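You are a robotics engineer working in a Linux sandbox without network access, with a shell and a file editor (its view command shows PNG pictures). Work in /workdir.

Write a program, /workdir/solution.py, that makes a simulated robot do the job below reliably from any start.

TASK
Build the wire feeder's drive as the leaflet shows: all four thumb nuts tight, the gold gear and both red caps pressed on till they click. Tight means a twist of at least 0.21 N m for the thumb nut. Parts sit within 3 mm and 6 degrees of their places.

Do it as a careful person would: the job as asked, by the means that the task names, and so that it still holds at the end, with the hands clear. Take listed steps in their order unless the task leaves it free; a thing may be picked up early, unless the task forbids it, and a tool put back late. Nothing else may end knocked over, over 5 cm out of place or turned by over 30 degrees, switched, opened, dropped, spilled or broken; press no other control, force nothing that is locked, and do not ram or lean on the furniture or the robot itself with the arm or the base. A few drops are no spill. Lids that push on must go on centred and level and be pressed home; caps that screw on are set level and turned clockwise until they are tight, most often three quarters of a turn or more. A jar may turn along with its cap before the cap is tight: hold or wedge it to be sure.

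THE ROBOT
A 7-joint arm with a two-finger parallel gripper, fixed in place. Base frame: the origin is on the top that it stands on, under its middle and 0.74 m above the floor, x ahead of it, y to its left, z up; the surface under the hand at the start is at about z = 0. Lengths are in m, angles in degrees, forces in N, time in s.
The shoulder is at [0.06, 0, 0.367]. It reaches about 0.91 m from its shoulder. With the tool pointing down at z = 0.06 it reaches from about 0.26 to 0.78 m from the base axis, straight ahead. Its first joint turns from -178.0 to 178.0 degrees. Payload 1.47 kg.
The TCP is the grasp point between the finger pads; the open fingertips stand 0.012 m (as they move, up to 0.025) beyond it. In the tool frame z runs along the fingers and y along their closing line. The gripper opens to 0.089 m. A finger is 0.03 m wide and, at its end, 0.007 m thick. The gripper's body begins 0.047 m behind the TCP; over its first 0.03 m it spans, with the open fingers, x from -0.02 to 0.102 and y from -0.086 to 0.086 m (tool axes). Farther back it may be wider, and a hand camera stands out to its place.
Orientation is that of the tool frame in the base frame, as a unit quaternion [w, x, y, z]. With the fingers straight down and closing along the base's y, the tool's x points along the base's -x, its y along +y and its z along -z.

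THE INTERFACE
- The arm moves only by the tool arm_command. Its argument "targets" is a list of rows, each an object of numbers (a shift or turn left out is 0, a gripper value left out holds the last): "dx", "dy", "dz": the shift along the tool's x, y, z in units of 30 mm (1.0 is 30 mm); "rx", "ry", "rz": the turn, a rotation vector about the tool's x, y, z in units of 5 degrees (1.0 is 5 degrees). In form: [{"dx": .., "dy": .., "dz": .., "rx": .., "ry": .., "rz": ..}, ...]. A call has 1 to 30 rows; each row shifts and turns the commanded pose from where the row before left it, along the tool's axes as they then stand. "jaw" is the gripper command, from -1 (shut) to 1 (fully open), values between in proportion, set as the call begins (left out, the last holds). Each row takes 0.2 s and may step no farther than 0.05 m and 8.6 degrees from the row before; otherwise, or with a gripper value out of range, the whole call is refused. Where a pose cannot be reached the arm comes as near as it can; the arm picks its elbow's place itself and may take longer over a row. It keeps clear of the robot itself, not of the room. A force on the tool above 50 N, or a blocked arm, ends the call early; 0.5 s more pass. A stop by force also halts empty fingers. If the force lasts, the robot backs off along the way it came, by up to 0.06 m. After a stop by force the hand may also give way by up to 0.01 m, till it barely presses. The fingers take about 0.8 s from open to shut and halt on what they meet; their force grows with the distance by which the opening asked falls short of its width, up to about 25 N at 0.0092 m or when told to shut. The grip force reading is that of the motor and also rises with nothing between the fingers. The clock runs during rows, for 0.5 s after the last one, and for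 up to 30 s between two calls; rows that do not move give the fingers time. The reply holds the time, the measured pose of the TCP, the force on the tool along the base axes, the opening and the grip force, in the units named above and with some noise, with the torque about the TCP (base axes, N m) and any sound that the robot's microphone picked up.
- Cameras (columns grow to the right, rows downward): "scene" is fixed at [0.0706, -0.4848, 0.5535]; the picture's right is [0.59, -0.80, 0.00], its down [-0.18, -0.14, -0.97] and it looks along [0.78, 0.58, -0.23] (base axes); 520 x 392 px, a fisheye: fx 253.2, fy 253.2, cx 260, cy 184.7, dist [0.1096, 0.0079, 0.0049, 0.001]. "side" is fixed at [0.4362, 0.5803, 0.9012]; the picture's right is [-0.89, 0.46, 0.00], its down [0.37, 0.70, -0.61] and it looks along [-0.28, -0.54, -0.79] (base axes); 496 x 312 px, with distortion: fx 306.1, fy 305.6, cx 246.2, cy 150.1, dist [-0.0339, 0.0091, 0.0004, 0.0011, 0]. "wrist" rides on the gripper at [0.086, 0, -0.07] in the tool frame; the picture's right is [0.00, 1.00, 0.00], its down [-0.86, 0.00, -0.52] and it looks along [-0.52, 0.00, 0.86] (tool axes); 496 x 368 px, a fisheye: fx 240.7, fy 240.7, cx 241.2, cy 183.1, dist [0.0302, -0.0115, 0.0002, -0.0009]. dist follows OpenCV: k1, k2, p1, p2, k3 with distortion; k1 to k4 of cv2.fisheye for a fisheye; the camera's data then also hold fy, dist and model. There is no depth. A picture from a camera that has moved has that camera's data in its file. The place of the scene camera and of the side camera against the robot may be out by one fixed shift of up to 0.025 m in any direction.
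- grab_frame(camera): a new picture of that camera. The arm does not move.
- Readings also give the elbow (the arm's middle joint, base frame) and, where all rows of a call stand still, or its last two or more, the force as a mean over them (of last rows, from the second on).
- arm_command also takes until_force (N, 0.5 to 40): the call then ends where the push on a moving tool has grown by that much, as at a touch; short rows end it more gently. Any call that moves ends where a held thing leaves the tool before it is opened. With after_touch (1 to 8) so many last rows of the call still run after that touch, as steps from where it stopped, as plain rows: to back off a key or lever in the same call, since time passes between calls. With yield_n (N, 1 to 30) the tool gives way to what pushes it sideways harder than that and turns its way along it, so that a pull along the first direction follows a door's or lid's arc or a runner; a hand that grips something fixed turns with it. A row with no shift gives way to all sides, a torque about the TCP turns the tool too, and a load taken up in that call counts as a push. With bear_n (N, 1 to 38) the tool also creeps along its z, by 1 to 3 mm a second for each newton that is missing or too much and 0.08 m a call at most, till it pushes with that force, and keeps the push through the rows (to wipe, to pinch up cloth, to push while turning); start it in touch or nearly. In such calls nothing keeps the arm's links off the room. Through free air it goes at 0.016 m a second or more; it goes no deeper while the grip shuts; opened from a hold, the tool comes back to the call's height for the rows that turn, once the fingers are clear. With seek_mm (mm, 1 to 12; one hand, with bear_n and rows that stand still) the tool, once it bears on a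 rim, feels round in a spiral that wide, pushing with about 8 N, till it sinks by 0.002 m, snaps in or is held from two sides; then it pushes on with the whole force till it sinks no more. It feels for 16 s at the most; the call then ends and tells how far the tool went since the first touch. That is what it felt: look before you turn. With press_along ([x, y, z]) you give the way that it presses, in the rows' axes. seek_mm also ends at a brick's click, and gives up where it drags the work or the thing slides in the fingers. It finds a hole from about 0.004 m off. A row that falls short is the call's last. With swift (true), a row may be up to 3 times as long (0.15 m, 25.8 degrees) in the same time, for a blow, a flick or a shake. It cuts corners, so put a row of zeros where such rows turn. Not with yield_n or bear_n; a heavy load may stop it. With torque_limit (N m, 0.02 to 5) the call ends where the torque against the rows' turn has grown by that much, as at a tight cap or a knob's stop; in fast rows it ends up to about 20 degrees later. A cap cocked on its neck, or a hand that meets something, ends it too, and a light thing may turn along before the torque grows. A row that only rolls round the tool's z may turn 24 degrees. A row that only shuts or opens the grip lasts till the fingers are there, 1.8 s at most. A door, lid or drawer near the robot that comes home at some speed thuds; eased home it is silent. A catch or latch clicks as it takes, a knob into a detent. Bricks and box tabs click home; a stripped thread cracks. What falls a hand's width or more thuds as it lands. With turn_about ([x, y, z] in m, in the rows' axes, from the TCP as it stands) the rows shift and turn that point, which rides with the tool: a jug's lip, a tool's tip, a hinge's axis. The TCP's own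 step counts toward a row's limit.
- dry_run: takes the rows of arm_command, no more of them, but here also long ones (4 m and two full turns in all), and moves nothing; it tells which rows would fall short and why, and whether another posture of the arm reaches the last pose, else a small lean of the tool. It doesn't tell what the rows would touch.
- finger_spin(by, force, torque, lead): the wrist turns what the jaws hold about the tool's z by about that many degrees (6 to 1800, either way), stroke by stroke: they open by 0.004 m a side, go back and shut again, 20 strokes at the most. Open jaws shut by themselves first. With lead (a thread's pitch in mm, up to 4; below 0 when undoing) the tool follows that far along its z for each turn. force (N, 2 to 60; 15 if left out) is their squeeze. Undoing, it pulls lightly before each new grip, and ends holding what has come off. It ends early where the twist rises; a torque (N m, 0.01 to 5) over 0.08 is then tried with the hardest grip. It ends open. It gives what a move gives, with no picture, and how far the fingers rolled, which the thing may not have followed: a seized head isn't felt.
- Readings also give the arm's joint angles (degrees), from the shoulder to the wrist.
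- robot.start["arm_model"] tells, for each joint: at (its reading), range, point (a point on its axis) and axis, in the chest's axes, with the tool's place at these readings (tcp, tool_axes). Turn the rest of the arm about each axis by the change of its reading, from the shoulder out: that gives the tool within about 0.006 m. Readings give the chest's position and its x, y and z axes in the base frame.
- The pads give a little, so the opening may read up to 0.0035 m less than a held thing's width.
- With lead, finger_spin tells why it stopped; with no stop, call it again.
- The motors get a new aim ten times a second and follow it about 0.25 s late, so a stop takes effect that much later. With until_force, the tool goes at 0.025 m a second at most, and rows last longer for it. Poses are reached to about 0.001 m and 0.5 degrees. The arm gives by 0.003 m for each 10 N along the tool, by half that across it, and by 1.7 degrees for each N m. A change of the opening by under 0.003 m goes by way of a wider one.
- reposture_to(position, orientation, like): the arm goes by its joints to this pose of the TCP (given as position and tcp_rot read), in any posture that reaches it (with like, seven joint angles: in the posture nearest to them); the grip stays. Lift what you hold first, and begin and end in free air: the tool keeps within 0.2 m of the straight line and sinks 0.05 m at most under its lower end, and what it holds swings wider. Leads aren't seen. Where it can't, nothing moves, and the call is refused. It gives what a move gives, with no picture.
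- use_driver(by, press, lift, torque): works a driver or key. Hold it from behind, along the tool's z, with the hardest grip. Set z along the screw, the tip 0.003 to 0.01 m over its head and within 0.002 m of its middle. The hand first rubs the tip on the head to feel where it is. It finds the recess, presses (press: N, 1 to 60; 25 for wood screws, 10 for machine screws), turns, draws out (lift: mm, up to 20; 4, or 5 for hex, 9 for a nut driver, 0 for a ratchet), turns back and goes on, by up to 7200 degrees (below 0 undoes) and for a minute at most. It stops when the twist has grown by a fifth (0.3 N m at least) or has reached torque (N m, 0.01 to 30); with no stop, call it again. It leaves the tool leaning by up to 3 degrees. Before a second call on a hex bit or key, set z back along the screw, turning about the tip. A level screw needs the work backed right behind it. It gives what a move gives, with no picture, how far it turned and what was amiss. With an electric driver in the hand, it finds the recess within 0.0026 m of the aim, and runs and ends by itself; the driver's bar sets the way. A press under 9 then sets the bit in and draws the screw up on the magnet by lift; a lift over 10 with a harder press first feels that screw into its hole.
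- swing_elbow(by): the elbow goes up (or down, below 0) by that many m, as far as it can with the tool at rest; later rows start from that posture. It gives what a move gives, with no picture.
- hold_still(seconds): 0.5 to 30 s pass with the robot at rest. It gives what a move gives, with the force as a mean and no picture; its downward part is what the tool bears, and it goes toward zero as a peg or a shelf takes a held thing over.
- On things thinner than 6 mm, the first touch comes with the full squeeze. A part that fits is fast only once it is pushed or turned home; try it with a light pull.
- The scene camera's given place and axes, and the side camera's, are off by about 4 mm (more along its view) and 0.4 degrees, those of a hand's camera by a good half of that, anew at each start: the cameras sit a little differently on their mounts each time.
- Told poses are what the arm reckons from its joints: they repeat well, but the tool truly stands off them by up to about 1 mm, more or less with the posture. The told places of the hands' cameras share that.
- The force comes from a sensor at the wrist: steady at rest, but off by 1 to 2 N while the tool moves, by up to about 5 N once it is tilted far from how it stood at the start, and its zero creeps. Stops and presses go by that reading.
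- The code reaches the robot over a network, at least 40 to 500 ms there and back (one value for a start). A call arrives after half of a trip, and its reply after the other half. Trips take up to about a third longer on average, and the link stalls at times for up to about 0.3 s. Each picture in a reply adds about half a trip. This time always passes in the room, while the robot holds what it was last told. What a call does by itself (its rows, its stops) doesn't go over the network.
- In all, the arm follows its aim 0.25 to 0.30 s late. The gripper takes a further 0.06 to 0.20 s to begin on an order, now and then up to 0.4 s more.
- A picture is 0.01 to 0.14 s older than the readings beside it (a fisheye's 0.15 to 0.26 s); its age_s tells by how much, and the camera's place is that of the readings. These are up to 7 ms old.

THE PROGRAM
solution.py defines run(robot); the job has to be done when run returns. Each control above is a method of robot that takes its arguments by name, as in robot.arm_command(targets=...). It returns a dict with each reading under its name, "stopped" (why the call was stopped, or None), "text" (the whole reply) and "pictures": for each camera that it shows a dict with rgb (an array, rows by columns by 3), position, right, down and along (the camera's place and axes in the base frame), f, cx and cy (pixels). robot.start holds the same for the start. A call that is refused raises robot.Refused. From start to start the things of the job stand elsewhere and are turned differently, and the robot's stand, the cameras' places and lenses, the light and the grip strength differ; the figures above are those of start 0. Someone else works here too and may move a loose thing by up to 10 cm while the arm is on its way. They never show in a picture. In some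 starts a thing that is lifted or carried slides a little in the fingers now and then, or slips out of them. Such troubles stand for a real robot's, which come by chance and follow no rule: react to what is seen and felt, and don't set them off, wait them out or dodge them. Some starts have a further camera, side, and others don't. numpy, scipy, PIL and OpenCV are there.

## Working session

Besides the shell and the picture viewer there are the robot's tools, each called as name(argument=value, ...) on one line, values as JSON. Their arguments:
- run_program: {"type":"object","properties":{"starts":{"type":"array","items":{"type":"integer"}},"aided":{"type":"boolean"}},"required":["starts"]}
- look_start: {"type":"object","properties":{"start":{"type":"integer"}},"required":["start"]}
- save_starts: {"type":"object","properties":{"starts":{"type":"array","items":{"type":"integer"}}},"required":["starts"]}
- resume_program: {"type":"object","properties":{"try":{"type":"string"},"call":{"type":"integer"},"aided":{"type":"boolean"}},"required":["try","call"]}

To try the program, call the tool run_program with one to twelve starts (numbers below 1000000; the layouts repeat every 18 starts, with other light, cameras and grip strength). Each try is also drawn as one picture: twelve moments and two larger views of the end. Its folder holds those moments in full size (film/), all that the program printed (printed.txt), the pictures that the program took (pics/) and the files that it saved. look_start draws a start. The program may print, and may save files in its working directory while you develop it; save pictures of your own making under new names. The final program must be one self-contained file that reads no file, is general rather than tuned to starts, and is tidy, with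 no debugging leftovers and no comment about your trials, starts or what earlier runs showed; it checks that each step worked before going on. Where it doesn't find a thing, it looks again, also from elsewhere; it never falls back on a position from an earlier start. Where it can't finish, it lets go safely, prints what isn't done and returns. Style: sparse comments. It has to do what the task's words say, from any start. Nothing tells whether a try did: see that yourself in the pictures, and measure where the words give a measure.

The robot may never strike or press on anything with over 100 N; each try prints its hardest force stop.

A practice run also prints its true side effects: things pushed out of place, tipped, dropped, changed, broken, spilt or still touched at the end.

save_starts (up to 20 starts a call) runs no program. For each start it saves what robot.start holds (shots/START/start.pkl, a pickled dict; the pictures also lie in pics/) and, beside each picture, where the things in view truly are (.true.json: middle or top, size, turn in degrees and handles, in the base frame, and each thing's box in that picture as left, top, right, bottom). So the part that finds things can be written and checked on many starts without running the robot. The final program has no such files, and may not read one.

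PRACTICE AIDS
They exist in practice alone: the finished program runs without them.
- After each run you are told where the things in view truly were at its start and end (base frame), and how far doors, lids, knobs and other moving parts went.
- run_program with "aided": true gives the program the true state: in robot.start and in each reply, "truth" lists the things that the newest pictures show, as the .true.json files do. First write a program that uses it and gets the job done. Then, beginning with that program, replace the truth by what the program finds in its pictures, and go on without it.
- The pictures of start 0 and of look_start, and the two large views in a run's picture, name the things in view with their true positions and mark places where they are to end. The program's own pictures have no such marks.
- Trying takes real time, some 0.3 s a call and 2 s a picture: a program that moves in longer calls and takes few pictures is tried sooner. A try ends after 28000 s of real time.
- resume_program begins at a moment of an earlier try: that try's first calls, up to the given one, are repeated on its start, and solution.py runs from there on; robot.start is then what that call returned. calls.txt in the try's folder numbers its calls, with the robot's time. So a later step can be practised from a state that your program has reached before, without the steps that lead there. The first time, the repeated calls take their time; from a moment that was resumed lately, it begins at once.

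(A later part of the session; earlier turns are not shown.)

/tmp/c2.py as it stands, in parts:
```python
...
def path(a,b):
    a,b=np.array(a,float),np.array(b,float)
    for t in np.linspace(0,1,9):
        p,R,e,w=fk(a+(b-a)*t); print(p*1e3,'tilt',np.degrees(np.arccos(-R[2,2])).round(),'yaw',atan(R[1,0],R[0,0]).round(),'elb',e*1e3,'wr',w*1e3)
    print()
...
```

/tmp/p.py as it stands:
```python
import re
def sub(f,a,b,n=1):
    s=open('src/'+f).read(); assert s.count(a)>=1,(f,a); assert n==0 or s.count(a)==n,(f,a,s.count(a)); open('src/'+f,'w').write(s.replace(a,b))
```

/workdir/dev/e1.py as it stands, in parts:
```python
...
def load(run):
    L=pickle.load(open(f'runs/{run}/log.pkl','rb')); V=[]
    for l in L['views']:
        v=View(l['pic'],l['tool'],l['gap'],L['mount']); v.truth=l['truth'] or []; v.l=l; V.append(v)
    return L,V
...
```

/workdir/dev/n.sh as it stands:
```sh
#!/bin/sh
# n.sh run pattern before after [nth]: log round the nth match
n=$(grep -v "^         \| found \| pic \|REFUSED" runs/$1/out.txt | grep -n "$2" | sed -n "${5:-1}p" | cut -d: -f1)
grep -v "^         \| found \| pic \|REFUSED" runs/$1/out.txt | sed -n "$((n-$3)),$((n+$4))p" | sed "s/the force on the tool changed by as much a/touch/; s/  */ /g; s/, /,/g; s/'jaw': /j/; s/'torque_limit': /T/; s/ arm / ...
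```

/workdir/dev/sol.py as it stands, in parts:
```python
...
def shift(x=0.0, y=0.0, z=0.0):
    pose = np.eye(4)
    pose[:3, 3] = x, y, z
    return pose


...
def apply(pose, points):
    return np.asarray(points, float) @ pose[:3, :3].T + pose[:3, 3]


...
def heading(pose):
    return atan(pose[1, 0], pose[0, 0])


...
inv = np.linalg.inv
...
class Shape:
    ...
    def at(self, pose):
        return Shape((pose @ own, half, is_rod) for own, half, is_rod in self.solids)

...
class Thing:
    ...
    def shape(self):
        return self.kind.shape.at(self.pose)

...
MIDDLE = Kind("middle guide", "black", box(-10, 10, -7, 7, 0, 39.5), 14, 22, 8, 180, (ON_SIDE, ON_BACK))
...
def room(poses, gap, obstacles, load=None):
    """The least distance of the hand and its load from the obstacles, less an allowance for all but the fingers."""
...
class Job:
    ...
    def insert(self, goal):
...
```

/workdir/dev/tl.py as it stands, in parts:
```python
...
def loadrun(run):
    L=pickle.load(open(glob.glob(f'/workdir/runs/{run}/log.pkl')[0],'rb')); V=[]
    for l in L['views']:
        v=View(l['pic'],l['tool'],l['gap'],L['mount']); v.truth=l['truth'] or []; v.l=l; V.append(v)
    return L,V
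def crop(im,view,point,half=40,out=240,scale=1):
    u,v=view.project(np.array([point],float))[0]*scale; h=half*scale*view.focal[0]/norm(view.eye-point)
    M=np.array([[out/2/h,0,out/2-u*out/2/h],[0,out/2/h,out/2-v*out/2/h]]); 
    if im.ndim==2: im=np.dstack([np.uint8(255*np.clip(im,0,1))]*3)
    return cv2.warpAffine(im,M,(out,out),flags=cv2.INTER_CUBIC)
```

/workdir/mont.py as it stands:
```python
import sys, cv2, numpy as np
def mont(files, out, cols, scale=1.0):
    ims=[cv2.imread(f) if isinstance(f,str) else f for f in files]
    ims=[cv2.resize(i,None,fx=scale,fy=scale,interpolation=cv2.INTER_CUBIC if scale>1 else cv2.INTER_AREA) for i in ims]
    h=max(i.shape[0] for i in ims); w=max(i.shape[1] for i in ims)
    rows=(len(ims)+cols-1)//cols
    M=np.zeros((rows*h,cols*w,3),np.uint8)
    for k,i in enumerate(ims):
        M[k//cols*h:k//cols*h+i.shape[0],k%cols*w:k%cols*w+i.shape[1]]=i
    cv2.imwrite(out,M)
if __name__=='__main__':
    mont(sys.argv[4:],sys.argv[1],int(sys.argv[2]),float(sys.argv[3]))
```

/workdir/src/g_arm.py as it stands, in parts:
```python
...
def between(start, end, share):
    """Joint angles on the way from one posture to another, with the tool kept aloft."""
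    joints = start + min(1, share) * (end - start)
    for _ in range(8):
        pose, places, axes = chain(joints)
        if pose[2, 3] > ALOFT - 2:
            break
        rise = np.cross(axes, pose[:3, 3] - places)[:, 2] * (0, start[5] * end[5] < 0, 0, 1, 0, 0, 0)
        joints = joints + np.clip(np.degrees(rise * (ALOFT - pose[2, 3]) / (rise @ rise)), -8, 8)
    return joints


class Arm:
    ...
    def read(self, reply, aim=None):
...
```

```bash
cd /workdir && python3 - <<'E'
exec(open('/tmp/p.py').read())
sub('g_arm.py','''(0, start[5] * end[5] < 0, 0, 1, 0, 0, 0)''','''(0, min(start[5], end[5]) < 0, 0, 1, 0, 0, 0)''')
E
./build.sh; OPENBLAS_NUM_THREADS=1 timeout 400 python3 dev/mock.py 2>&1 | grep -v "multiprocessing\|^$\|slanted" | cut -c1-150 | head -50; pkill -f mock.py
```

```text
layout 0 sim 524 cpu 8 repostures 51 strokes [220, 190, 330, 330]
layout 1 sim 519 cpu 6 repostures 55 strokes [330, 330, 340, 340]
layout 2 sim 532 cpu 7 repostures 56 strokes [330, 330, 330, 320]
layout 3 sim 448 cpu 7 repostures 37 strokes [330, 220, 330, 230]
     at [ -4. 153. 135.  49.   0.  -0.] [  79.   55. -106.  174. -110.  -57.   42.]
   middle guide r=343 [394.  78.  20.] NO GRIP
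layout 4 sim 576 cpu 7 repostures 71 strokes [250, 330, 290, 330]
layout 5 sim 429 cpu 16 repostures 25 strokes [330, 340, 340, 330]
layout 6 sim 581 cpu 16 repostures 51 strokes [340, 330, 340, 330]
layout 7 sim 583 cpu 7 repostures 71 strokes [310, 230, 330]
   (none known) thumb nut
layout 8 sim 443 cpu 6 repostures 38 strokes [310, 280, 240, 260]
layout 9 sim 380 cpu 5 repostures 26 strokes [270, 240, 330, 320]
layout 10 sim 499 cpu 7 repostures 46 strokes [330, 320, 320, 330]
layout 11 sim 469 cpu 6 repostures 39 strokes [340, 330, 330, 320]
layout 12 sim 405 cpu 6 repostures 26 strokes [330, 330, 340, 330]
layout 13 sim 531 cpu 7 repostures 54 strokes [330, 330, 330, 330]
layout 14 sim 400 cpu 5 repostures 26 strokes [320, 270, 290, 310]
layout 15 sim 457 cpu 18 repostures 27 strokes [340, 300, 330, 340]
layout 16 sim 556 cpu 6 repostures 65 strokes [270, 260, 210, 330]
layout 17 sim 536 cpu 10 repostures 51 strokes [330, 330, 240, 330]
     at [   9.  243.  140. -168.    0.    0.] [-63.  72.  94. 156. 101. -75.  72.]
   pressure roll r=346 [362. 168.   6.] NO GRIP
     at [ 34. 273. 138. -34.   0.  -0.] [-34.  81.  92. 149.  97. -83. -65.]
   Trying again: the pressure roll can't be gripped where it lies.
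     at [ 33. 399. 190.  50.  -0.   0.] [ 37.  -0.  -4. 142.  -0.  38. -50.]
     at [ 33. 399. 190. -50.  -0.   0.] [ 55.  -0. -22. 142.  -0.  38.  50.]
   FAILED pressure roll
```

run_program(starts=[117,126,127,128,129,132,134,136,139,140,142,143], aided=true)

```text
start 117: the program ran to its end; ended at 892 s after 406 calls; force stops 0; side effects: none; picture: runs/031_start117/film.png
truly, at the start (base frame, m): inlet guide middle [0.37, 0.004, 0.02], turned -50.0 degrees; middle guide middle [0.334, -0.029, 0.02], turned -117.0 degrees; outlet guide middle [0.104, -0.587, 0.02], turned 145.0 degrees; roll gear middle [0.442, -0.079, 0.014], turned -68.0 degrees; grooved roll middle [0.563, 0.18, 0.006], turned 41.0 degrees; pressure arm middle [0.262, 0.144, 0.019], turned -16.0 degrees; pressure roll middle [0.376, -0.236, 0.006], turned -145.0 degrees; roll gear middle [0.016, -0.429, 0.014], turned -50.0 degrees; grooved roll middle [0.079, -0.284, 0.006], turned 50.0 degrees; pressure arm middle [0.103, -0.371, 0.019], turned 43.0 degrees; pressure roll middle [0.322, -0.285, 0.006], turned -146.0 degrees; drive gear middle [0.503, 0.085, 0.012], turned 124.0 degrees; roll cap middle [0.358, -0.168, 0.008], turned 97.0 degrees; thumb nut middle [0.558, 0.059, 0.009], turned -46.0 degrees; thumb nut middle [0.387, 0.066, 0.009], turned -73.0 degrees; roll cap middle [-0.128, -0.492, 0.008], turned -122.0 degrees
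truly, at the end (base frame, m): inlet guide middle [0.279, -0.086, 0.058], turned -135.0 degrees; middle guide middle [0.228, -0.136, 0.058], turned -135.0 degrees; outlet guide middle [0.177, -0.187, 0.058], turned -135.0 degrees; roll gear middle [0.238, -0.098, 0.06], turned -86.0 degrees; grooved roll middle [0.191, -0.146, 0.068], turned 2.0 degrees; pressure arm middle [0.208, -0.2, 0.065], turned 67.0 degrees; pressure roll middle [0.219, -0.174, 0.068], turned -29.0 degrees; roll gear middle [0.19, -0.146, 0.06], turned 5.0 degrees; grooved roll middle [0.239, -0.098, 0.068], turned 30.0 degrees; pressure arm middle [0.292, -0.116, 0.065], turned -157.0 degrees; pressure roll middle [0.266, -0.126, 0.068], turned -82.0 degrees; drive gear middle [0.199, -0.107, 0.058], turned 80.0 degrees; roll cap middle [0.266, -0.127, 0.082], turned 91.0 degrees; thumb nut middle [0.316, -0.105, 0.07], turned -57.0 degrees; thumb nut middle [0.19, -0.146, 0.083], turned -54.0 degrees; roll cap middle [0.219, -0.175, 0.082], turned -97.0 degrees
The drive is built.
max err 2.2
sim 891 s, real 861 s, 406 calls

start 126: the program ran to its end; ended at 1052 s after 512 calls; force stops 0; side effects: none; picture: runs/031_start126/film.png
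truly, at the start (base frame, m): inlet guide middle [0.357, -0.084, 0.02], turned -138.0 degrees; middle guide middle [0.067, 0.405, 0.02], turned -7.0 degrees; outlet guide middle [0.272, -0.227, 0.02], turned -57.0 degrees; roll gear middle [0.316, 0.267, 0.014], turned 176.0 degrees; grooved roll middle [0.326, 0.182, 0.006], turned 101.0 degrees; pressure arm middle [0.397, 0.245, 0.019], turned -121.0 degrees; pressure roll middle [0.386, 0.099, 0.006], turned 180.0 degrees; roll gear middle [0.298, -0.155, 0.014], turned 121.0 degrees; grooved roll middle [0.116, -0.352, 0.006], turned 38.0 degrees; pressure arm middle [0.173, 0.183, 0.019], turned -142.0 degrees; pressure roll middle [0.28, -0.326, 0.006], turned 127.0 degrees; drive gear middle [0.23, 0.327, 0.012], turned 43.0 degrees; roll cap middle [0.246, 0.405, 0.008], turned -13.0 degrees; thumb nut middle [0.334, 0.353, 0.009], turned 176.0 degrees; thumb nut middle [0.056, 0.298, 0.009], turned 131.0 degrees; roll cap middle [0.172, -0.365, 0.008], turned -9.0 degrees
truly, at the end (base frame, m): inlet guide middle [0.258, 0.087, 0.058], turned -90.0 degrees; middle guide middle [0.258, 0.015, 0.058], turned -89.0 degrees; outlet guide middle [0.258, -0.057, 0.058], turned -90.0 degrees; roll gear middle [0.238, -0.019, 0.06], turned 115.0 degrees; grooved roll middle [0.237, 0.049, 0.068], turned 91.0 degrees; pressure arm middle [0.288, 0.075, 0.065], turned -112.0 degrees; pressure roll middle [0.278, 0.049, 0.068], turned -140.0 degrees; roll gear middle [0.238, 0.049, 0.06], turned -170.0 degrees; grooved roll middle [0.238, -0.019, 0.068], turned 108.0 degrees; pressure arm middle [0.288, -0.045, 0.065], turned 112.0 degrees; pressure roll middle [0.278, -0.019, 0.068], turned 147.0 degrees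; drive gear middle [0.217, 0.015, 0.058], turned -7.0 degrees; roll cap middle [0.278, -0.019, 0.082], turned -92.0 degrees; thumb nut middle [0.238, -0.019, 0.083], turned -152.0 degrees; thumb nut middle [0.298, 0.099, 0.07], turned 154.0 degrees; roll cap middle [0.278, 0.049, 0.082], turned 61.0 degrees
Trying again: the outlet guide slipped out of the fingers.
Trying again: the outlet guide slid in the fingers.
Trying again: the pressure arm slipped out of the fingers.
The drive is built.
max err 1.5
sim 1052 s, real 954 s, 512 calls

start 127: the program ran to its end; ended at 971 s after 461 calls; force stops 0; side effects: none; picture: runs/031_start127/film.png
truly, at the start (base frame, m): inlet guide middle [0.675, 0.201, 0.02], turned 166.0 degrees; middle guide middle [0.315, 0.106, 0.02], turned -71.0 degrees; outlet guide middle [0.259, -0.256, 0.02], turned -153.0 degrees; roll gear middle [0.451, -0.009, 0.014], turned -15.0 degrees; grooved roll middle [0.53, 0.055, 0.006], turned 174.0 degrees; pressure arm middle [0.419, 0.322, 0.019], turned 172.0 degrees; pressure roll middle [0.489, 0.186, 0.006], turned 121.0 degrees; roll gear middle [0.248, -0.418, 0.014], turned 46.0 degrees; grooved roll middle [0.07, -0.323, 0.006], turned 143.0 degrees; pressure arm middle [0.245, 0.112, 0.019], turned 22.0 degrees; pressure roll middle [0.146, -0.279, 0.006], turned -11.0 degrees; drive gear middle [0.416, 0.061, 0.012], turned 121.0 degrees; roll cap middle [0.24, 0.212, 0.008], turned 47.0 degrees; thumb nut middle [0.591, 0.002, 0.009], turned -166.0 degrees; thumb nut middle [0.6, 0.163, 0.009], turned 17.0 degrees; roll cap middle [0.265, -0.317, 0.008], turned 47.0 degrees
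truly, at the end (base frame, m): inlet guide middle [0.35, -0.015, 0.058], turned -135.0 degrees; middle guide middle [0.3, -0.066, 0.058], turned -135.0 degrees; outlet guide middle [0.248, -0.117, 0.058], turned -136.0 degrees; roll gear middle [0.309, -0.028, 0.06], turned -18.0 degrees; grooved roll middle [0.309, -0.028, 0.068], turned 128.0 degrees; pressure arm middle [0.278, -0.13, 0.065], turned 67.0 degrees; pressure roll middle [0.289, -0.104, 0.068], turned 96.0 degrees; roll gear middle [0.261, -0.075, 0.06], turned 92.0 degrees; grooved roll middle [0.261, -0.075, 0.068], turned -100.0 degrees; pressure arm middle [0.363, -0.045, 0.065], turned -157.0 degrees; pressure roll middle [0.338, -0.057, 0.068], turned 18.0 degrees; drive gear middle [0.27, -0.037, 0.058], turned 96.0 degrees; roll cap middle [0.289, -0.104, 0.082], turned -28.0 degrees; thumb nut middle [0.309, -0.028, 0.083], turned -105.0 degrees; thumb nut middle [0.387, -0.035, 0.07], turned 132.0 degrees; roll cap middle [0.338, -0.056, 0.082], turned 92.0 degrees
Trying again: the fingers didn't get the pressure roll.
The drive is built.
max err 1.4
sim 971 s, real 902 s, 461 calls

start 128: the program ran to its end; ended at 1013 s after 430 calls; force stops 0; side effects: none; picture: runs/031_start128/film.png
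truly, at the start (base frame, m): inlet guide middle [0.622, 0.155, 0.02], turned -63.0 degrees; middle guide middle [0.515, 0.135, 0.02], turned -131.0 degrees; outlet guide middle [0.313, -0.311, 0.02], turned 11.0 degrees; roll gear middle [0.531, 0.217, 0.014], turned 86.0 degrees; grooved roll middle [0.67, 0.354, 0.006], turned -25.0 degrees; pressure arm middle [0.356, -0.142, 0.019], turned 70.0 degrees; pressure roll middle [0.278, 0.163, 0.006], turned -50.0 degrees; roll gear middle [0.291, -0.39, 0.014], turned 14.0 degrees; grooved roll middle [0.425, -0.163, 0.006], turned -130.0 degrees; pressure arm middle [0.218, -0.122, 0.019], turned -161.0 degrees; drive gear middle [0.642, 0.254, 0.012], turned -77.0 degrees; roll cap middle [0.555, 0.07, 0.008], turned 163.0 degrees; thumb nut middle [0.515, 0.041, 0.009], turned -24.0 degrees; thumb nut middle [0.327, 0.222, 0.009], turned 62.0 degrees; roll cap middle [0.083, -0.226, 0.008], turned 36.0 degrees; thumb nut middle [0.31, -0.222, 0.009], turned 42.0 degrees
truly, at the end (base frame, m): inlet guide middle [0.421, 0.056, 0.058], turned -135.0 degrees; middle guide middle [0.37, 0.005, 0.058], turned -135.0 degrees; outlet guide middle [0.319, -0.046, 0.058], turned -135.0 degrees; roll gear middle [0.38, 0.043, 0.06], turned 32.0 degrees; grooved roll middle [0.332, -0.005, 0.068], turned -124.0 degrees; pressure arm middle [0.434, 0.026, 0.065], turned -156.0 degrees; pressure roll middle [0.408, 0.015, 0.068], turned -95.0 degrees; roll gear middle [0.332, -0.005, 0.06], turned 69.0 degrees; grooved roll middle [0.38, 0.043, 0.068], turned -104.0 degrees; pressure arm middle [0.349, -0.059, 0.065], turned 67.0 degrees; pressure roll middle [0.36, -0.034, 0.068], turned 111.0 degrees; drive gear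 middle [0.341, 0.034, 0.058], turned -92.0 degrees; roll cap middle [0.408, 0.015, 0.082], turned -162.0 degrees; thumb nut middle [0.38, 0.043, 0.083], turned 39.0 degrees; thumb nut middle [0.332, -0.005, 0.083], turned 97.0 degrees; roll cap middle [0.36, -0.034, 0.082], turned 71.0 degrees
The drive is built.
max err 1.4
sim 1013 s, real 885 s, 430 calls

start 129: the program ran to its end; ended at 1073 s after 504 calls; force stops 0; side effects: none; picture: runs/031_start129/film.png
truly, at the start (base frame, m): inlet guide middle [0.349, 0.18, 0.02], turned 171.0 degrees; middle guide middle [0.394, 0.078, 0.02], turned 140.0 degrees; outlet guide middle [0.45, -0.01, 0.02], turned -50.0 degrees; roll gear middle [0.315, 0.232, 0.014], turned 22.0 degrees; grooved roll middle [0.374, 0.348, 0.006], turned 123.0 degrees; pressure arm middle [0.469, 0.162, 0.019], turned 139.0 degrees; pressure roll middle [0.465, 0.411, 0.006], turned 170.0 degrees; roll gear middle [0.209, -0.296, 0.014], turned 151.0 degrees; grooved roll middle [0.076, -0.3, 0.006], turned 144.0 degrees; pressure arm middle [-0.005, -0.203, 0.019], turned 34.0 degrees; pressure roll middle [0.169, -0.196, 0.006], turned 48.0 degrees; drive gear middle [0.506, 0.067, 0.012], turned -4.0 degrees; roll cap middle [0.431, -0.046, 0.008], turned 140.0 degrees; thumb nut middle [0.487, 0.332, 0.009], turned 28.0 degrees; thumb nut middle [0.545, 0.233, 0.009], turned 99.0 degrees; roll cap middle [0.353, -0.085, 0.008], turned -73.0 degrees
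truly, at the end (base frame, m): inlet guide middle [0.315, 0.091, 0.058], turned -135.0 degrees; middle guide middle [0.264, 0.041, 0.058], turned 45.0 degrees; outlet guide middle [0.213, -0.011, 0.058], turned -135.0 degrees; roll gear middle [0.226, 0.03, 0.06], turned -2.0 degrees; grooved roll middle [0.273, 0.078, 0.068], turned 138.0 degrees; pressure arm middle [0.327, 0.062, 0.065], turned -157.0 degrees; pressure roll middle [0.253, 0.002, 0.068], turned 76.0 degrees; roll gear middle [0.273, 0.078, 0.06], turned -126.0 degrees; grooved roll middle [0.225, 0.031, 0.068], turned -180.0 degrees; pressure arm middle [0.243, -0.023, 0.065], turned 67.0 degrees; pressure roll middle [0.302, 0.05, 0.068], turned 24.0 degrees; drive gear middle [0.234, 0.07, 0.058], turned 11.0 degrees; roll cap middle [0.253, 0.003, 0.082], turned 154.0 degrees; thumb nut middle [0.233, -0.047, 0.07], turned -47.0 degrees; thumb nut middle [0.351, 0.071, 0.07], turned 115.0 degrees; roll cap middle [0.302, 0.051, 0.082], turned -117.0 degrees
Trying again: the middle guide slid in the fingers.
Trying again: the thumb nut didn't go home.
The drive is built.
max err 2.2
sim 1073 s, real 1002 s, 504 calls

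start 132: the program ran to its end; ended at 1080 s after 494 calls; force stops 0; side effects: none; picture: runs/031_start132/film.png
truly, at the start (base frame, m): inlet guide middle [0.564, 0.089, 0.02], turned -48.0 degrees; middle guide middle [0.695, 0.291, 0.02], turned 140.0 degrees; outlet guide middle [0.149, -0.255, 0.02], turned 19.0 degrees; roll gear middle [0.508, 0.282, 0.014], turned -165.0 degrees; grooved roll middle [0.661, 0.349, 0.006], turned 107.0 degrees; pressure arm middle [0.732, 0.415, 0.019], turned -25.0 degrees; pressure roll middle [0.674, 0.143, 0.006], turned -21.0 degrees; roll gear middle [0.443, -0.017, 0.014], turned 2.0 degrees; grooved roll middle [0.553, 0.026, 0.006], turned 9.0 degrees; pressure arm middle [0.208, -0.074, 0.019], turned 16.0 degrees; pressure roll middle [0.347, -0.219, 0.006], turned -18.0 degrees; drive gear middle [0.575, 0.521, 0.012], turned -125.0 degrees; roll cap middle [0.358, 0.304, 0.008], turned 104.0 degrees; thumb nut middle [0.543, 0.232, 0.009], turned 146.0 degrees; thumb nut middle [0.614, 0.213, 0.009], turned -132.0 degrees; roll cap middle [0.224, -0.164, 0.008], turned -140.0 degrees
truly, at the end (base frame, m): inlet guide middle [0.456, 0.162, 0.058], turned -135.0 degrees; middle guide middle [0.405, 0.111, 0.058], turned 45.0 degrees; outlet guide middle [0.354, 0.06, 0.058], turned -136.0 degrees; roll gear middle [0.367, 0.101, 0.06], turned -178.0 degrees; grooved roll middle [0.367, 0.102, 0.068], turned 1.0 degrees; pressure arm middle [0.469, 0.132, 0.065], turned -157.0 degrees; pressure roll middle [0.444, 0.12, 0.068], turned -76.0 degrees; roll gear middle [0.415, 0.149, 0.06], turned 27.0 degrees; grooved roll middle [0.415, 0.15, 0.068], turned 104.0 degrees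; pressure arm middle [0.384, 0.047, 0.065], turned 67.0 degrees; pressure roll middle [0.395, 0.072, 0.068], turned 31.0 degrees; drive gear middle [0.376, 0.14, 0.058], turned -157.0 degrees; roll cap middle [0.444, 0.121, 0.082], turned 78.0 degrees; thumb nut middle [0.415, 0.149, 0.083], turned -79.0 degrees; thumb nut middle [0.493, 0.142, 0.07], turned 16.0 degrees; roll cap middle [0.395, 0.072, 0.082], turned -25.0 degrees
Trying again: the pressure roll slipped out of the fingers.
Trying again: the pressure roll slipped out of the fingers.
The drive is built.
max err 1.4
sim 1079 s, real 993 s, 494 calls

start 134: the program ran to its end; ended at 1009 s after 440 calls; force stops 0; side effects: none; picture: runs/031_start134/film.png
truly, at the start (base frame, m): inlet guide middle [0.487, -0.083, 0.02], turned -38.0 degrees; middle guide middle [0.404, -0.083, 0.02], turned -25.0 degrees; outlet guide middle [0.01, -0.427, 0.02], turned -143.0 degrees; roll gear middle [0.514, 0.179, 0.014], turned 134.0 degrees; grooved roll middle [0.416, 0.235, 0.006], turned 15.0 degrees; pressure arm middle [0.398, 0.019, 0.019], turned 82.0 degrees; pressure roll middle [0.386, 0.123, 0.006], turned 33.0 degrees; roll gear middle [0.155, -0.254, 0.014], turned -163.0 degrees; grooved roll middle [0.158, -0.49, 0.006], turned -171.0 degrees; pressure arm middle [0.16, -0.173, 0.019], turned -51.0 degrees; pressure roll middle [0.289, -0.222, 0.006], turned 10.0 degrees; drive gear middle [0.418, -0.16, 0.012], turned 165.0 degrees; roll cap middle [0.195, 0.164, 0.008], turned 97.0 degrees; thumb nut middle [0.474, 0.115, 0.009], turned -85.0 degrees; thumb nut middle [0.533, 0.08, 0.009], turned -2.0 degrees; roll cap middle [0.272, -0.339, 0.008], turned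 160.0 degrees
truly, at the end (base frame, m): inlet guide middle [0.314, -0.05, 0.058], turned -135.0 degrees; middle guide middle [0.264, -0.102, 0.058], turned 46.0 degrees; outlet guide middle [0.213, -0.152, 0.058], turned -135.0 degrees; roll gear middle [0.226, -0.111, 0.06], turned 84.0 degrees; grooved roll middle [0.274, -0.064, 0.068], turned -51.0 degrees; pressure arm middle [0.327, -0.08, 0.065], turned -157.0 degrees; pressure roll middle [0.254, -0.14, 0.068], turned -72.0 degrees; roll gear middle [0.274, -0.063, 0.06], turned -109.0 degrees; grooved roll middle [0.226, -0.111, 0.068], turned -106.0 degrees; pressure arm middle [0.243, -0.165, 0.065], turned 67.0 degrees; pressure roll middle [0.302, -0.091, 0.068], turned -29.0 degrees; drive gear middle [0.234, -0.072, 0.058], turned 160.0 degrees; roll cap middle [0.254, -0.14, 0.082], turned 82.0 degrees; thumb nut middle [0.226, -0.111, 0.083], turned -13.0 degrees; thumb nut middle [0.233, -0.189, 0.07], turned 107.0 degrees; roll cap middle [0.302, -0.091, 0.082], turned 165.0 degrees
Trying again: the fingers didn't get the roll gear.
The drive is built.
max err 1.5
sim 1009 s, real 913 s, 440 calls

start 136: the program ran to its end; ended at 991 s after 435 calls; force stops 0; side effects: none; picture: runs/031_start136/film.png
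truly, at the start (base frame, m): inlet guide middle [0.588, 0.108, 0.02], turned -12.0 degrees; middle guide middle [0.525, 0.112, 0.02], turned 103.0 degrees; outlet guide middle [0.014, -0.208, 0.02], turned 38.0 degrees; roll gear middle [0.504, 0.049, 0.014], turned -3.0 degrees; grooved roll middle [0.602, 0.196, 0.006], turned 66.0 degrees; pressure arm middle [0.473, -0.066, 0.019], turned 154.0 degrees; pressure roll middle [0.173, 0.093, 0.006], turned 125.0 degrees; roll gear middle [0.29, -0.292, 0.014], turned -87.0 degrees; grooved roll middle [0.063, -0.448, 0.006], turned 107.0 degrees; pressure arm middle [0.128, -0.152, 0.019], turned -135.0 degrees; pressure roll middle [0.355, -0.193, 0.006], turned 166.0 degrees; drive gear middle [0.508, 0.244, 0.012], turned 44.0 degrees; roll cap middle [0.453, 0.3, 0.008], turned 24.0 degrees; thumb nut middle [0.414, 0.093, 0.009], turned 145.0 degrees; thumb nut middle [0.393, 0.141, 0.009], turned -59.0 degrees; roll cap middle [0.188, -0.386, 0.008], turned 167.0 degrees
truly, at the end (base frame, m): inlet guide middle [0.35, -0.015, 0.058], turned -135.0 degrees; middle guide middle [0.3, -0.066, 0.058], turned 45.0 degrees; outlet guide middle [0.248, -0.116, 0.058], turned -135.0 degrees; roll gear middle [0.261, -0.076, 0.06], turned -39.0 degrees; grooved roll middle [0.31, -0.028, 0.068], turned 150.0 degrees; pressure arm middle [0.363, -0.045, 0.065], turned -157.0 degrees; pressure roll middle [0.29, -0.104, 0.068], turned 168.0 degrees; roll gear middle [0.309, -0.028, 0.06], turned -41.0 degrees; grooved roll middle [0.261, -0.076, 0.068], turned 142.0 degrees; pressure arm middle [0.279, -0.13, 0.065], turned 67.0 degrees; pressure roll middle [0.338, -0.056, 0.068], turned 71.0 degrees; drive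 gear middle [0.27, -0.037, 0.058], turned 50.0 degrees; roll cap middle [0.29, -0.104, 0.082], turned 8.0 degrees; thumb nut middle [0.309, -0.028, 0.083], turned -63.0 degrees; thumb nut middle [0.387, -0.035, 0.07], turned 117.0 degrees; roll cap middle [0.338, -0.056, 0.082], turned -138.0 degrees
The drive is built.
max err 1.2
sim 991 s, real 889 s, 435 calls

start 139: the program ran to its end; ended at 872 s after 419 calls; force stops 0; side effects: none; picture: runs/031_start139/film.png
truly, at the start (base frame, m): inlet guide middle [0.509, 0.018, 0.02], turned 41.0 degrees; middle guide middle [0.565, -0.036, 0.02], turned 54.0 degrees; outlet guide middle [0.217, -0.155, 0.02], turned 32.0 degrees; roll gear middle [0.648, 0.324, 0.014], turned -122.0 degrees; grooved roll middle [0.402, 0.167, 0.006], turned -124.0 degrees; pressure arm middle [0.425, 0.311, 0.019], turned 142.0 degrees; pressure roll middle [0.577, 0.056, 0.006], turned -98.0 degrees; roll gear middle [0.335, -0.222, 0.014], turned 43.0 degrees; grooved roll middle [0.015, -0.325, 0.006], turned 159.0 degrees; pressure arm middle [0.288, -0.41, 0.019], turned 135.0 degrees; pressure roll middle [0.39, -0.16, 0.006], turned 151.0 degrees; drive gear middle [0.584, 0.226, 0.012], turned 87.0 degrees; roll cap middle [0.441, -0.069, 0.008], turned 79.0 degrees; thumb nut middle [0.52, 0.131, 0.009], turned 98.0 degrees; thumb nut middle [0.497, -0.08, 0.009], turned 88.0 degrees; roll cap middle [0.274, -0.257, 0.008], turned -156.0 degrees
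truly, at the end (base frame, m): inlet guide middle [0.385, 0.02, 0.058], turned -135.0 degrees; middle guide middle [0.334, -0.03, 0.058], turned -135.0 degrees; outlet guide middle [0.284, -0.081, 0.058], turned -135.0 degrees; roll gear middle [0.296, -0.04, 0.06], turned 162.0 degrees; grooved roll middle [0.345, 0.007, 0.068], turned 171.0 degrees; pressure arm middle [0.399, -0.01, 0.065], turned -157.0 degrees; pressure roll middle [0.325, -0.069, 0.068], turned -150.0 degrees; roll gear middle [0.345, 0.008, 0.06], turned 89.0 degrees; grooved roll middle [0.297, -0.04, 0.068], turned -76.0 degrees; pressure arm middle [0.314, -0.094, 0.065], turned 67.0 degrees; pressure roll middle [0.373, -0.021, 0.068], turned 180.0 degrees; drive gear middle [0.305, -0.001, 0.058], turned 22.0 degrees; roll cap middle [0.373, -0.021, 0.082], turned 84.0 degrees; thumb nut middle [0.422, 0.001, 0.07], turned 154.0 degrees; thumb nut middle [0.344, 0.008, 0.083], turned -172.0 degrees; roll cap middle [0.325, -0.069, 0.082], turned -121.0 degrees
The drive is built.
max err 1.6
sim 872 s, real 840 s, 419 calls

start 140: the program ran to its end; ended at 1059 s after 457 calls; force stops 0; side effects: none; picture: runs/031_start140/film.png
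truly, at the start (base frame, m): inlet guide middle [0.429, 0.0, 0.02], turned 103.0 degrees; middle guide middle [0.503, 0.024, 0.02], turned -20.0 degrees; outlet guide middle [0.205, -0.282, 0.02], turned 88.0 degrees; roll gear middle [0.381, 0.044, 0.014], turned -137.0 degrees; grooved roll middle [0.496, 0.133, 0.006], turned -153.0 degrees; pressure arm middle [0.534, 0.233, 0.019], turned 125.0 degrees; pressure roll middle [0.188, 0.143, 0.006], turned -54.0 degrees; roll gear middle [0.079, -0.358, 0.014], turned -130.0 degrees; grooved roll middle [0.257, -0.464, 0.006], turned 138.0 degrees; pressure arm middle [0.398, -0.113, 0.019], turned 105.0 degrees; pressure roll middle [-0.011, -0.291, 0.006], turned 144.0 degrees; drive gear middle [0.338, -0.301, 0.012], turned -133.0 degrees; roll cap middle [0.393, -0.241, 0.008], turned 22.0 degrees; thumb nut middle [0.472, -0.094, 0.009], turned -76.0 degrees; thumb nut middle [0.472, 0.067, 0.009], turned -54.0 degrees; roll cap middle [0.036, -0.452, 0.008], turned -21.0 degrees
truly, at the end (base frame, m): inlet guide middle [0.314, -0.05, 0.058], turned -135.0 degrees; middle guide middle [0.264, -0.101, 0.058], turned 45.0 degrees; outlet guide middle [0.213, -0.152, 0.058], turned -135.0 degrees; roll gear middle [0.274, -0.063, 0.06], turned -165.0 degrees; grooved roll middle [0.274, -0.062, 0.068], turned -108.0 degrees; pressure arm middle [0.243, -0.165, 0.065], turned 67.0 degrees; pressure roll middle [0.254, -0.14, 0.068], turned -142.0 degrees; roll gear middle [0.226, -0.111, 0.06], turned -75.0 degrees; grooved roll middle [0.226, -0.111, 0.068], turned 159.0 degrees; pressure arm middle [0.328, -0.08, 0.065], turned -156.0 degrees; pressure roll middle [0.302, -0.091, 0.068], turned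 -60.0 degrees; drive gear middle [0.234, -0.072, 0.058], turned -127.0 degrees; roll cap middle [0.302, -0.092, 0.082], turned 27.0 degrees; thumb nut middle [0.274, -0.063, 0.083], turned 18.0 degrees; thumb nut middle [0.351, -0.07, 0.07], turned 124.0 degrees; roll cap middle [0.254, -0.139, 0.082], turned 25.0 degrees
Trying again: the outlet guide slid in the fingers.
Trying again: the inlet guide slid in the fingers.
The drive is built.
max err 1.3
sim 1058 s, real 966 s, 457 calls

start 142: the program ran to its end; ended at 1034 s after 476 calls; force stops 0; side effects: none; picture: runs/031_start142/film.png
truly, at the start (base frame, m): inlet guide middle [0.392, 0.05, 0.02], turned -146.0 degrees; middle guide middle [0.602, 0.212, 0.02], turned -110.0 degrees; outlet guide middle [0.214, -0.417, 0.02], turned 2.0 degrees; roll gear middle [0.469, 0.283, 0.014], turned -79.0 degrees; grooved roll middle [0.34, 0.221, 0.006], turned 175.0 degrees; pressure arm middle [0.263, 0.103, 0.019], turned 110.0 degrees; pressure roll middle [0.576, -0.008, 0.006], turned -66.0 degrees; roll gear middle [-0.058, -0.373, 0.014], turned -7.0 degrees; grooved roll middle [0.31, -0.288, 0.006], turned -58.0 degrees; pressure arm middle [0.197, -0.217, 0.019], turned -125.0 degrees; pressure roll middle [0.288, -0.208, 0.006], turned 135.0 degrees; drive gear middle [0.519, 0.127, 0.012], turned -60.0 degrees; roll cap middle [0.43, -0.064, 0.008], turned 12.0 degrees; thumb nut middle [0.417, 0.245, 0.009], turned 24.0 degrees; thumb nut middle [0.491, -0.014, 0.009], turned -98.0 degrees; roll cap middle [0.079, -0.228, 0.008], turned -102.0 degrees
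truly, at the end (base frame, m): inlet guide middle [0.35, -0.015, 0.058], turned -135.0 degrees; middle guide middle [0.301, -0.064, 0.059], turned -135.0 degrees; outlet guide middle [0.248, -0.117, 0.058], turned -135.0 degrees; roll gear middle [0.309, -0.028, 0.06], turned -71.0 degrees; grooved roll middle [0.261, -0.076, 0.068], turned 80.0 degrees; pressure arm middle [0.363, -0.045, 0.065], turned -157.0 degrees; pressure roll middle [0.29, -0.104, 0.068], turned -101.0 degrees; roll gear middle [0.261, -0.076, 0.06], turned 77.0 degrees; grooved roll middle [0.31, -0.027, 0.068], turned 59.0 degrees; pressure arm middle [0.278, -0.13, 0.065], turned 67.0 degrees; pressure roll middle [0.338, -0.056, 0.068], turned 170.0 degrees; drive gear middle [0.27, -0.037, 0.058], turned -86.0 degrees; roll cap middle [0.338, -0.056, 0.082], turned -4.0 degrees; thumb nut middle [0.261, -0.076, 0.083], turned 114.0 degrees; thumb nut middle [0.309, -0.028, 0.083], turned 36.0 degrees; roll cap middle [0.289, -0.104, 0.082], turned -116.0 degrees
Trying again: the thumb nut isn't where it was.
The drive is built.
OFF middle guide [0.7 1.8 1.2] 0 9
max err 2.3
sim 1033 s, real 977 s, 476 calls

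start 143: the program ran to its end; ended at 977 s after 488 calls; force stops 0; side effects: none; picture: runs/031_start143/film.png
truly, at the start (base frame, m): inlet guide middle [0.449, 0.186, 0.02], turned -86.0 degrees; middle guide middle [0.441, 0.139, 0.02], turned -61.0 degrees; outlet guide middle [0.405, 0.089, 0.02], turned -97.0 degrees; roll gear middle [0.086, 0.374, 0.014], turned 103.0 degrees; grooved roll middle [0.127, 0.265, 0.006], turned 128.0 degrees; pressure arm middle [0.427, 0.301, 0.019], turned -135.0 degrees; pressure roll middle [0.362, 0.168, 0.006], turned -1.0 degrees; roll gear middle [0.231, -0.13, 0.014], turned -113.0 degrees; grooved roll middle [0.302, -0.344, 0.006], turned 4.0 degrees; pressure arm middle [0.284, -0.25, 0.019], turned 25.0 degrees; pressure roll middle [0.43, -0.201, 0.006], turned 156.0 degrees; drive gear middle [0.117, 0.474, 0.012], turned 87.0 degrees; roll cap middle [0.26, 0.3, 0.008], turned -137.0 degrees; thumb nut middle [0.25, 0.491, 0.009], turned -18.0 degrees; thumb nut middle [0.105, 0.53, 0.009], turned 58.0 degrees; roll cap middle [0.413, -0.295, 0.008], turned -36.0 degrees
truly, at the end (base frame, m): inlet guide middle [0.258, 0.187, 0.058], turned -90.0 degrees; middle guide middle [0.258, 0.115, 0.058], turned -90.0 degrees; outlet guide middle [0.258, 0.043, 0.058], turned -90.0 degrees; roll gear middle [0.238, 0.081, 0.06], turned 73.0 degrees; grooved roll middle [0.238, 0.149, 0.068], turned 19.0 degrees; pressure arm middle [0.289, 0.175, 0.065], turned -112.0 degrees; pressure roll middle [0.278, 0.081, 0.068], turned 91.0 degrees; roll gear middle [0.238, 0.149, 0.06], turned -32.0 degrees; grooved roll middle [0.238, 0.081, 0.068], turned 125.0 degrees; pressure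 arm middle [0.288, 0.055, 0.065], turned 112.0 degrees; pressure roll middle [0.279, 0.149, 0.068], turned -134.0 degrees; drive gear middle [0.217, 0.115, 0.058], turned 87.0 degrees; roll cap middle [0.278, 0.149, 0.082], turned -167.0 degrees; thumb nut middle [0.298, 0.199, 0.07], turned -4.0 degrees; thumb nut middle [0.298, 0.031, 0.07], turned 23.0 degrees; roll cap middle [0.278, 0.081, 0.082], turned 24.0 degrees
Trying again: the pressure roll can't be gripped where it lies.
Trying again: the pressure roll isn't where it was.
The drive is built.
max err 1.3
sim 977 s, real 904 s, 488 calls
```

```bash
cd /workdir && cat > dev/hist.py <<'E'
from tl import *
np.set_printoptions(precision=1)
L=pickle.load(open(f'runs/{sys.argv[1]}/log.pkl','rb')); P=L['plate']; last=None
for i,l in enumerate(L['views']):
    s=[(apply(inv(P),1000*np.array(t['centre'])).round().tolist(),t.get('tilt')) for t in l['truth'] or [] if t['name']==sys.argv[2]]
    if s and s!=last: print(i,'call',l['call'],'built',l['built'],s); last=s
E
OPENBLAS_NUM_THREADS=1 python3 dev/hist.py 031_start142 "middle guide"; dev/n.sh 031_start142 "step 2" 12 0
cat > dev/tilts.py <<'E'
from tl import *
for d in sorted(sum((glob.glob(f'runs/{a}_*') for a in sys.argv[1:]),[])):
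    L=pickle.load(open(d+'/log.pkl','rb')); T=L['views'][-1]['truth']
    print(d[5:],[(t['name'],t['tilt']) for t in T if t.get('tilt',0)%180>0])
E
python3 dev/tilts.py 030 031
```

```text
0 call 6 built 0 [([-410.0, 17.0, -26.0], 0)]
16 call 80 built 1 [([-0.0, -1.0, 34.0], 1)]
17 call 91 built 2 [([0.0, -1.0, 12.0], 0)]
26 call 173 built 6 [([-2.0, -1.0, 13.0], 9)]
 127.4 #75 rep 0 rz0 [562.5 -38.2 207.9] F [-0.3,0.0,-0.2] Tz 0.0 gap 14.0/25.5 [34,19,-55,141,-66,-27,10] 
 129.1 #76 rep 0 rz0 [497.8 -9.7 206.2] F [-0.2,0.5,-0.5] Tz -0.03 gap 14.0/25.7 [52,39,-80,133,-97,-55,36] 
 130.5 #77 rep 0 rz0 [390.3 0.1 255.2] F [0.0,-0.2,0.1] Tz 0.0 gap 14.0/25.4 [66,61,-102,129,-120,-81,56] 
 132.6 #78 7 rz15 [299.5 -65.4 106.2] F [-0.3,0.0,0.2] Tz 0.0 gap 14.0/25.3 [52,53,-83,154,-103,-54,39] 
 133.7 load [ 0.2 -0. ]
 133.7 goal [300.1 -66.6 84.5] plate shift [0.1,-0.59,-0.06]
 135.8 #81 4 rz0 {'until_force': 5} [300.6 -67.1 92.5] F [-0.1,-0.1,1.0] Tz 0.0 gap 14.0/26.4 [49,53,-80,154,-100,-52,36] row 4: touch 
 135.8 touch at 8.0
 140.9 #82 3 rz0 {'bear_n': 10,'seek_mm': 3} [298.6 -65.8 84.6] F [0.1,-0.6,1.4] Tz -0.01 gap 14.0/25.7 [49,52,-78,155,-98,-51,36] row 3: it sank and bears again,or is held fr
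 140.9 seated [-1.5 0.8 0.1]
 142.0 #83 1 rz0 {j-0.55} [298.6 -65.8 84.6] F [0.1,-0.2,0.2] Tz 0.0 gap 20.0/0.0 [49,52,-78,155,-98,-51,36] 
 143.1 #84 2 rz0 [299.2 -65.5 134.9] F [0.0,-0.1,0.0] Tz 0.0 gap 20.0/0.1 [56,52,-90,153,-110,-56,44] 
 143.1 ===== step 2 inlet guide 0.2s [([-2.0,296.0,85.0,-133.0],-8.3),([-2.0,296.0,85.0,47.0],-9.9)]
030_start108 []
030_start111 []
030_start112 []
030_start113 []
030_start115 []
030_start116 []
030_start117 []
030_start119 []
030_start120 []
030_start122 []
030_start123 []
030_start125 []
031_start117 []
031_start126 []
031_start127 []
031_start128 []
031_start129 []
031_start132 []
031_start134 []
031_start136 []
031_start139 []
031_start140 []
031_start142 [('middle guide', 9)]
031_start143 []
```

```bash
cd /workdir && dev/n.sh 031_start142 "step 6" 12 1;  dev/n.sh 031_start142 "step 5" 10 0; grep "pic 2[3-7]" runs/031_start142/out.txt; cat > /tmp/b.py <<'E'
import sys; sys.path.insert(0,'/workdir/dev')
from tl import *
L,V=loadrun('031_start142'); P=L['plate']
cv2.imwrite('/tmp/x.png',np.hstack([crop(np.ascontiguousarray(V[i].rgb[...,::-1]),V[i],apply(P,(0,0,15)),70,400) for i in (24,26,len(V)-1)]))
for i in (22,24): print(heading(inv(P)@V[i].tool),(inv(P)@V[i].tool)[:3,3])
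E
OPENBLAS_NUM_THREADS=1 python3 /tmp/b.py
```

```text
 282.8 #161 rep 0 rz0 [ 277.7 -453.2 207.5] F [0.1,-0.4,-0.7] Tz 0.02 gap 21.6/25.5 [-25,19,-55,141,-66,-26,85] 
 284.5 #162 rep 0 rz0 [ 269.7 -383. 206.5] F [-0.1,-0.5,-0.7] Tz 0.04 gap 21.6/25.6 [-8,40,-81,133,-97,-55,106] 
 285.9 #163 rep 0 rz0 [ 224.8 -285.2 255.2] F [-0.2,-0.6,-0.4] Tz 0.01 gap 21.6/25.8 [6,62,-102,129,-120,-81,121] 
 288.2 #164 8 rz-0 [261.2 -75.4 146.1] F [0.0,-0.4,-0.6] Tz 0.0 gap 21.6/25.8 [55,64,-98,161,-106,-68,141] 
 289.3 load [0.7 0.1]
 289.3 goal [261.8 -75.3 89.6] plate shift [0.1,-0.34,0.08]
 291.9 #167 7 rz-0 {'until_force': 5} [261.7 -75.2 116.4] F [-0.7,-0.6,-0.4] Tz 0.01 gap 21.6/25.7 [53,63,-90,162,-99,-64,138] row 5: touch 
 291.9 touch at 26.8
 295.9 #168 3 rz0 {'bear_n': 10,'seek_mm': 2} [261.1 -75.2 89.2] F [0.4,0.0,-0.4] Tz 0.0 gap 21.6/26.0 [49,62,-83,162,-92,-61,134] row 3: it sank and bears again,or is held fr
 295.9 seated [-0.7 0.1 -0.4]
 297.2 #169 1 rz0 {j-0.37} [261.2 -75.2 89.2] F [0.0,-0.2,-0.4] Tz 0.01 gap 27.6/0.1 [49,62,-83,162,-92,-61,134] 
 298.3 #170 2 rz0 [261. -74.8 139.2] F [0.3,-0.1,-0.6] Tz 0.01 gap 27.6/0.1 [55,63,-96,161,-105,-66,140] 
 298.3 ===== step 6 pressure 0.2s [([-6.0,326.0,75.0,-150.0],-8.3),([-6.0,326.0,75.0,30.0],-9.9)]
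 298.3 grip 0.0s pressure [264.4 102.4 19. ] yaw 110 lean 0 sc 0.75+0.06 ([21.0,227.0,29.0,89.0,-0.0,-0.0],-7.8,'')
 227.9 #138 rep 0 rz0 [369.7 113.2 255.5] F [0.1,0.1,-0.9] Tz 0.0 gap 21.6/26.0 [-46,62,102,129,120,-82,-121] 
 229.8 #139 6 rz-10 [309.2 -27.5 144.9] F [0.5,-0.1,-0.4] Tz 0.01 gap 21.6/25.6 [-78,63,93,153,106,-68,-142] 
 230.9 load [-0.1 0. ]
 230.9 goal [310.3 -27.6 88.7] plate shift [0.09,-0.02,-0.12]
 233.6 #142 7 rz-0 {'until_force': 5} [309.7 -27.3 115.6] F [0.2,-0.3,-0.6] Tz 0.0 gap 21.6/25.6 [-75,63,87,154,100,-64,-139] row 5: touch 
 233.6 touch at 26.9
 252.9 #143 3 rz0 {'bear_n': 10,'seek_mm': 2} [310.2 -26.8 88.2] F [-1.1,-1.1,8.9] Tz 0.04 gap 21.2/25.5 [-71,59,80,154,96,-58,-136] 
 252.9 seated [-0.1 0.8 -0.5]
 254.4 #144 1 rz0 {j-0.37} [310. -27. 88.1] F [0.2,-0.2,-0.7] Tz 0.0 gap 27.6/0.0 [-71,59,80,154,96,-58,-136] 
 255.5 #145 2 rz0 [310.7 -25.9 135.5] F [-0.1,0.0,-0.5] Tz -0.01 gap 27.6/0.1 [-77,58,91,153,107,-62,-143] 
 255.5 ===== step 5 roll gear 0.1s [([-21.0,216.0,89.0,-44.0],-10.0)]
 230.9 #141 pic 23
 262.7 #148 pic 24
 289.3 #166 pic 25
 305.7 #173 pic 26
 332.8 #190 pic 27
-154.99208515348263 [-366.31 -127.02   46.7 ]
-15.024077695953062 [470.69 -34.72  45.9 ]
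```

View /tmp/x.png

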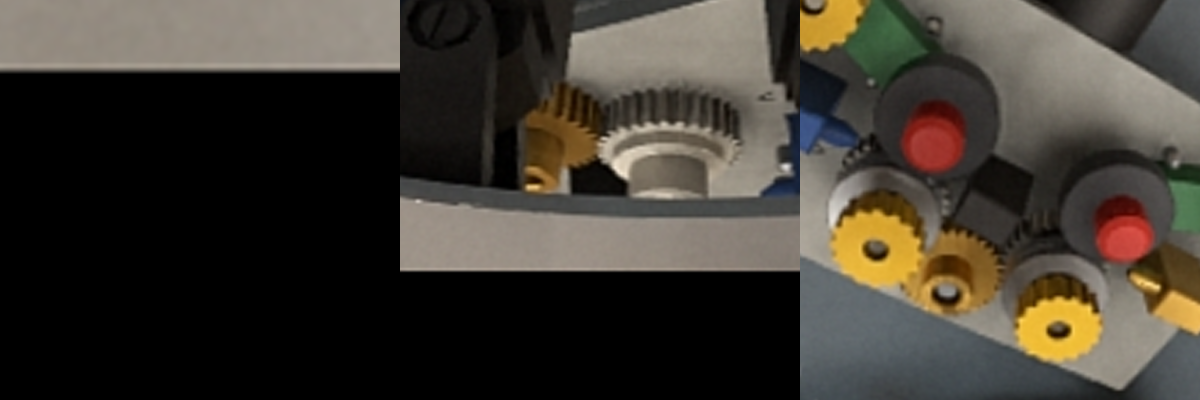

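```bash
cd /workdir && cat > /tmp/b.py <<'E'
import sys; sys.path.insert(0,'/workdir/dev')
from tl import *
np.set_printoptions(precision=1)
L,V=loadrun('031_start142'); P=L['plate']
for i in range(20,29):
    print(i,[(t['name'][:6],apply(inv(P),1000*np.array(t['centre'])),t['tilt'],t['yaw']) for t in V[i].truth if t['name'] in('middle guide',)],round(heading(inv(P)@V[i].tool)),(inv(P)@V[i].tool)[:3,3])
G=MIDDLE.shape.at(P@shift(z=-8))
for dz in (0,5,10,14): print(room([shift(z=89.2+dz-146.1)@V[25].tool],27.6,G))
cv2.imwrite('/tmp/x.png',np.hstack([cv2.resize(np.ascontiguousarray(V[i].rgb[...,::-1]),None,fx=1.3,fy=1.3) for i in (25,27)]))
E
OPENBLAS_NUM_THREADS=1 python3 /tmp/b.py; dev/n.sh 031_start142 "step 6" 0 5
```

```text
20 [('middle', array([ 0.3, -1.4, 12. ]), 0, -135.0)] -165 [-291.    20.    43.1]
21 [('middle', array([ 0.3, -1.4, 12. ]), 0, -135.0)] 170 [  0.1 -41.5  73.1]
22 [('middle', array([ 0.3, -1.4, 12. ]), 0, -135.0)] -155 [-366.3 -127.    46.7]
23 [('middle', array([ 0.3, -1.4, 12. ]), 0, -135.0)] 170 [-33.7 -20.1  98.6]
24 [('middle', array([ 0.3, -1.4, 12. ]), 0, -135.0)] -15 [470.7 -34.7  45.9]
25 [('middle', array([ 0.3, -1.4, 12. ]), 0, -135.0)] 70 [ 34.3 -20.5 100.4]
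26 [('middle', array([-1.8, -0.7, 13. ]), 9, -135.0)] -115 [ -83.6 -124.5   33.3]
27 [('middle', array([-1.8, -0.7, 13. ]), 9, -135.0)] -22 [-80.   38.4  73.1]
28 [('middle', array([-1.8, -0.7, 13. ]), 9, -135.0)] 9 [157.6  30.7  32.2]
4.482182763802885
6.284812717327081
6.284812717327081
6.412115519060587
 298.3 ===== step 6 pressure 0.2s [([-6.0,326.0,75.0,-150.0],-8.3),([-6.0,326.0,75.0,30.0],-9.9)]
 298.3 grip 0.0s pressure [264.4 102.4 19. ] yaw 110 lean 0 sc 0.75+0.06 ([21.0,227.0,29.0,89.0,-0.0,-0.0],-7.8,'')
 304.6 #171 26 rz-175 {j-0.28} [271.4 81.6 79.2] F [0.0,-0.3,-0.5] Tz 0.01 gap 31.6/0.1 [78,34,-72,159,-105,-33,7] 
 305.7 grip 0.0s pressure [264.6 102.2 19. ] yaw 110 lean 0 sc 0.79+0.10 ([21.0,227.0,29.0,89.0,-0.0,-0.0],-7.8,'')
 307.2 #174 1 rz0 {j-0.28} [272.3 81.5 79.2] F [0.1,-0.1,-0.6] Tz 0.0 gap 31.6/0.0 [78,34,-72,158,-106,-34,8] 
 309.9 #175 6 rz0 {'until_force': 5} [272.5 81.6 29. ] F [0.4,-0.3,-0.3] Tz 0.01 gap 31.6/0.1 [64,40,-55,160,-81,-32,-14] 
```

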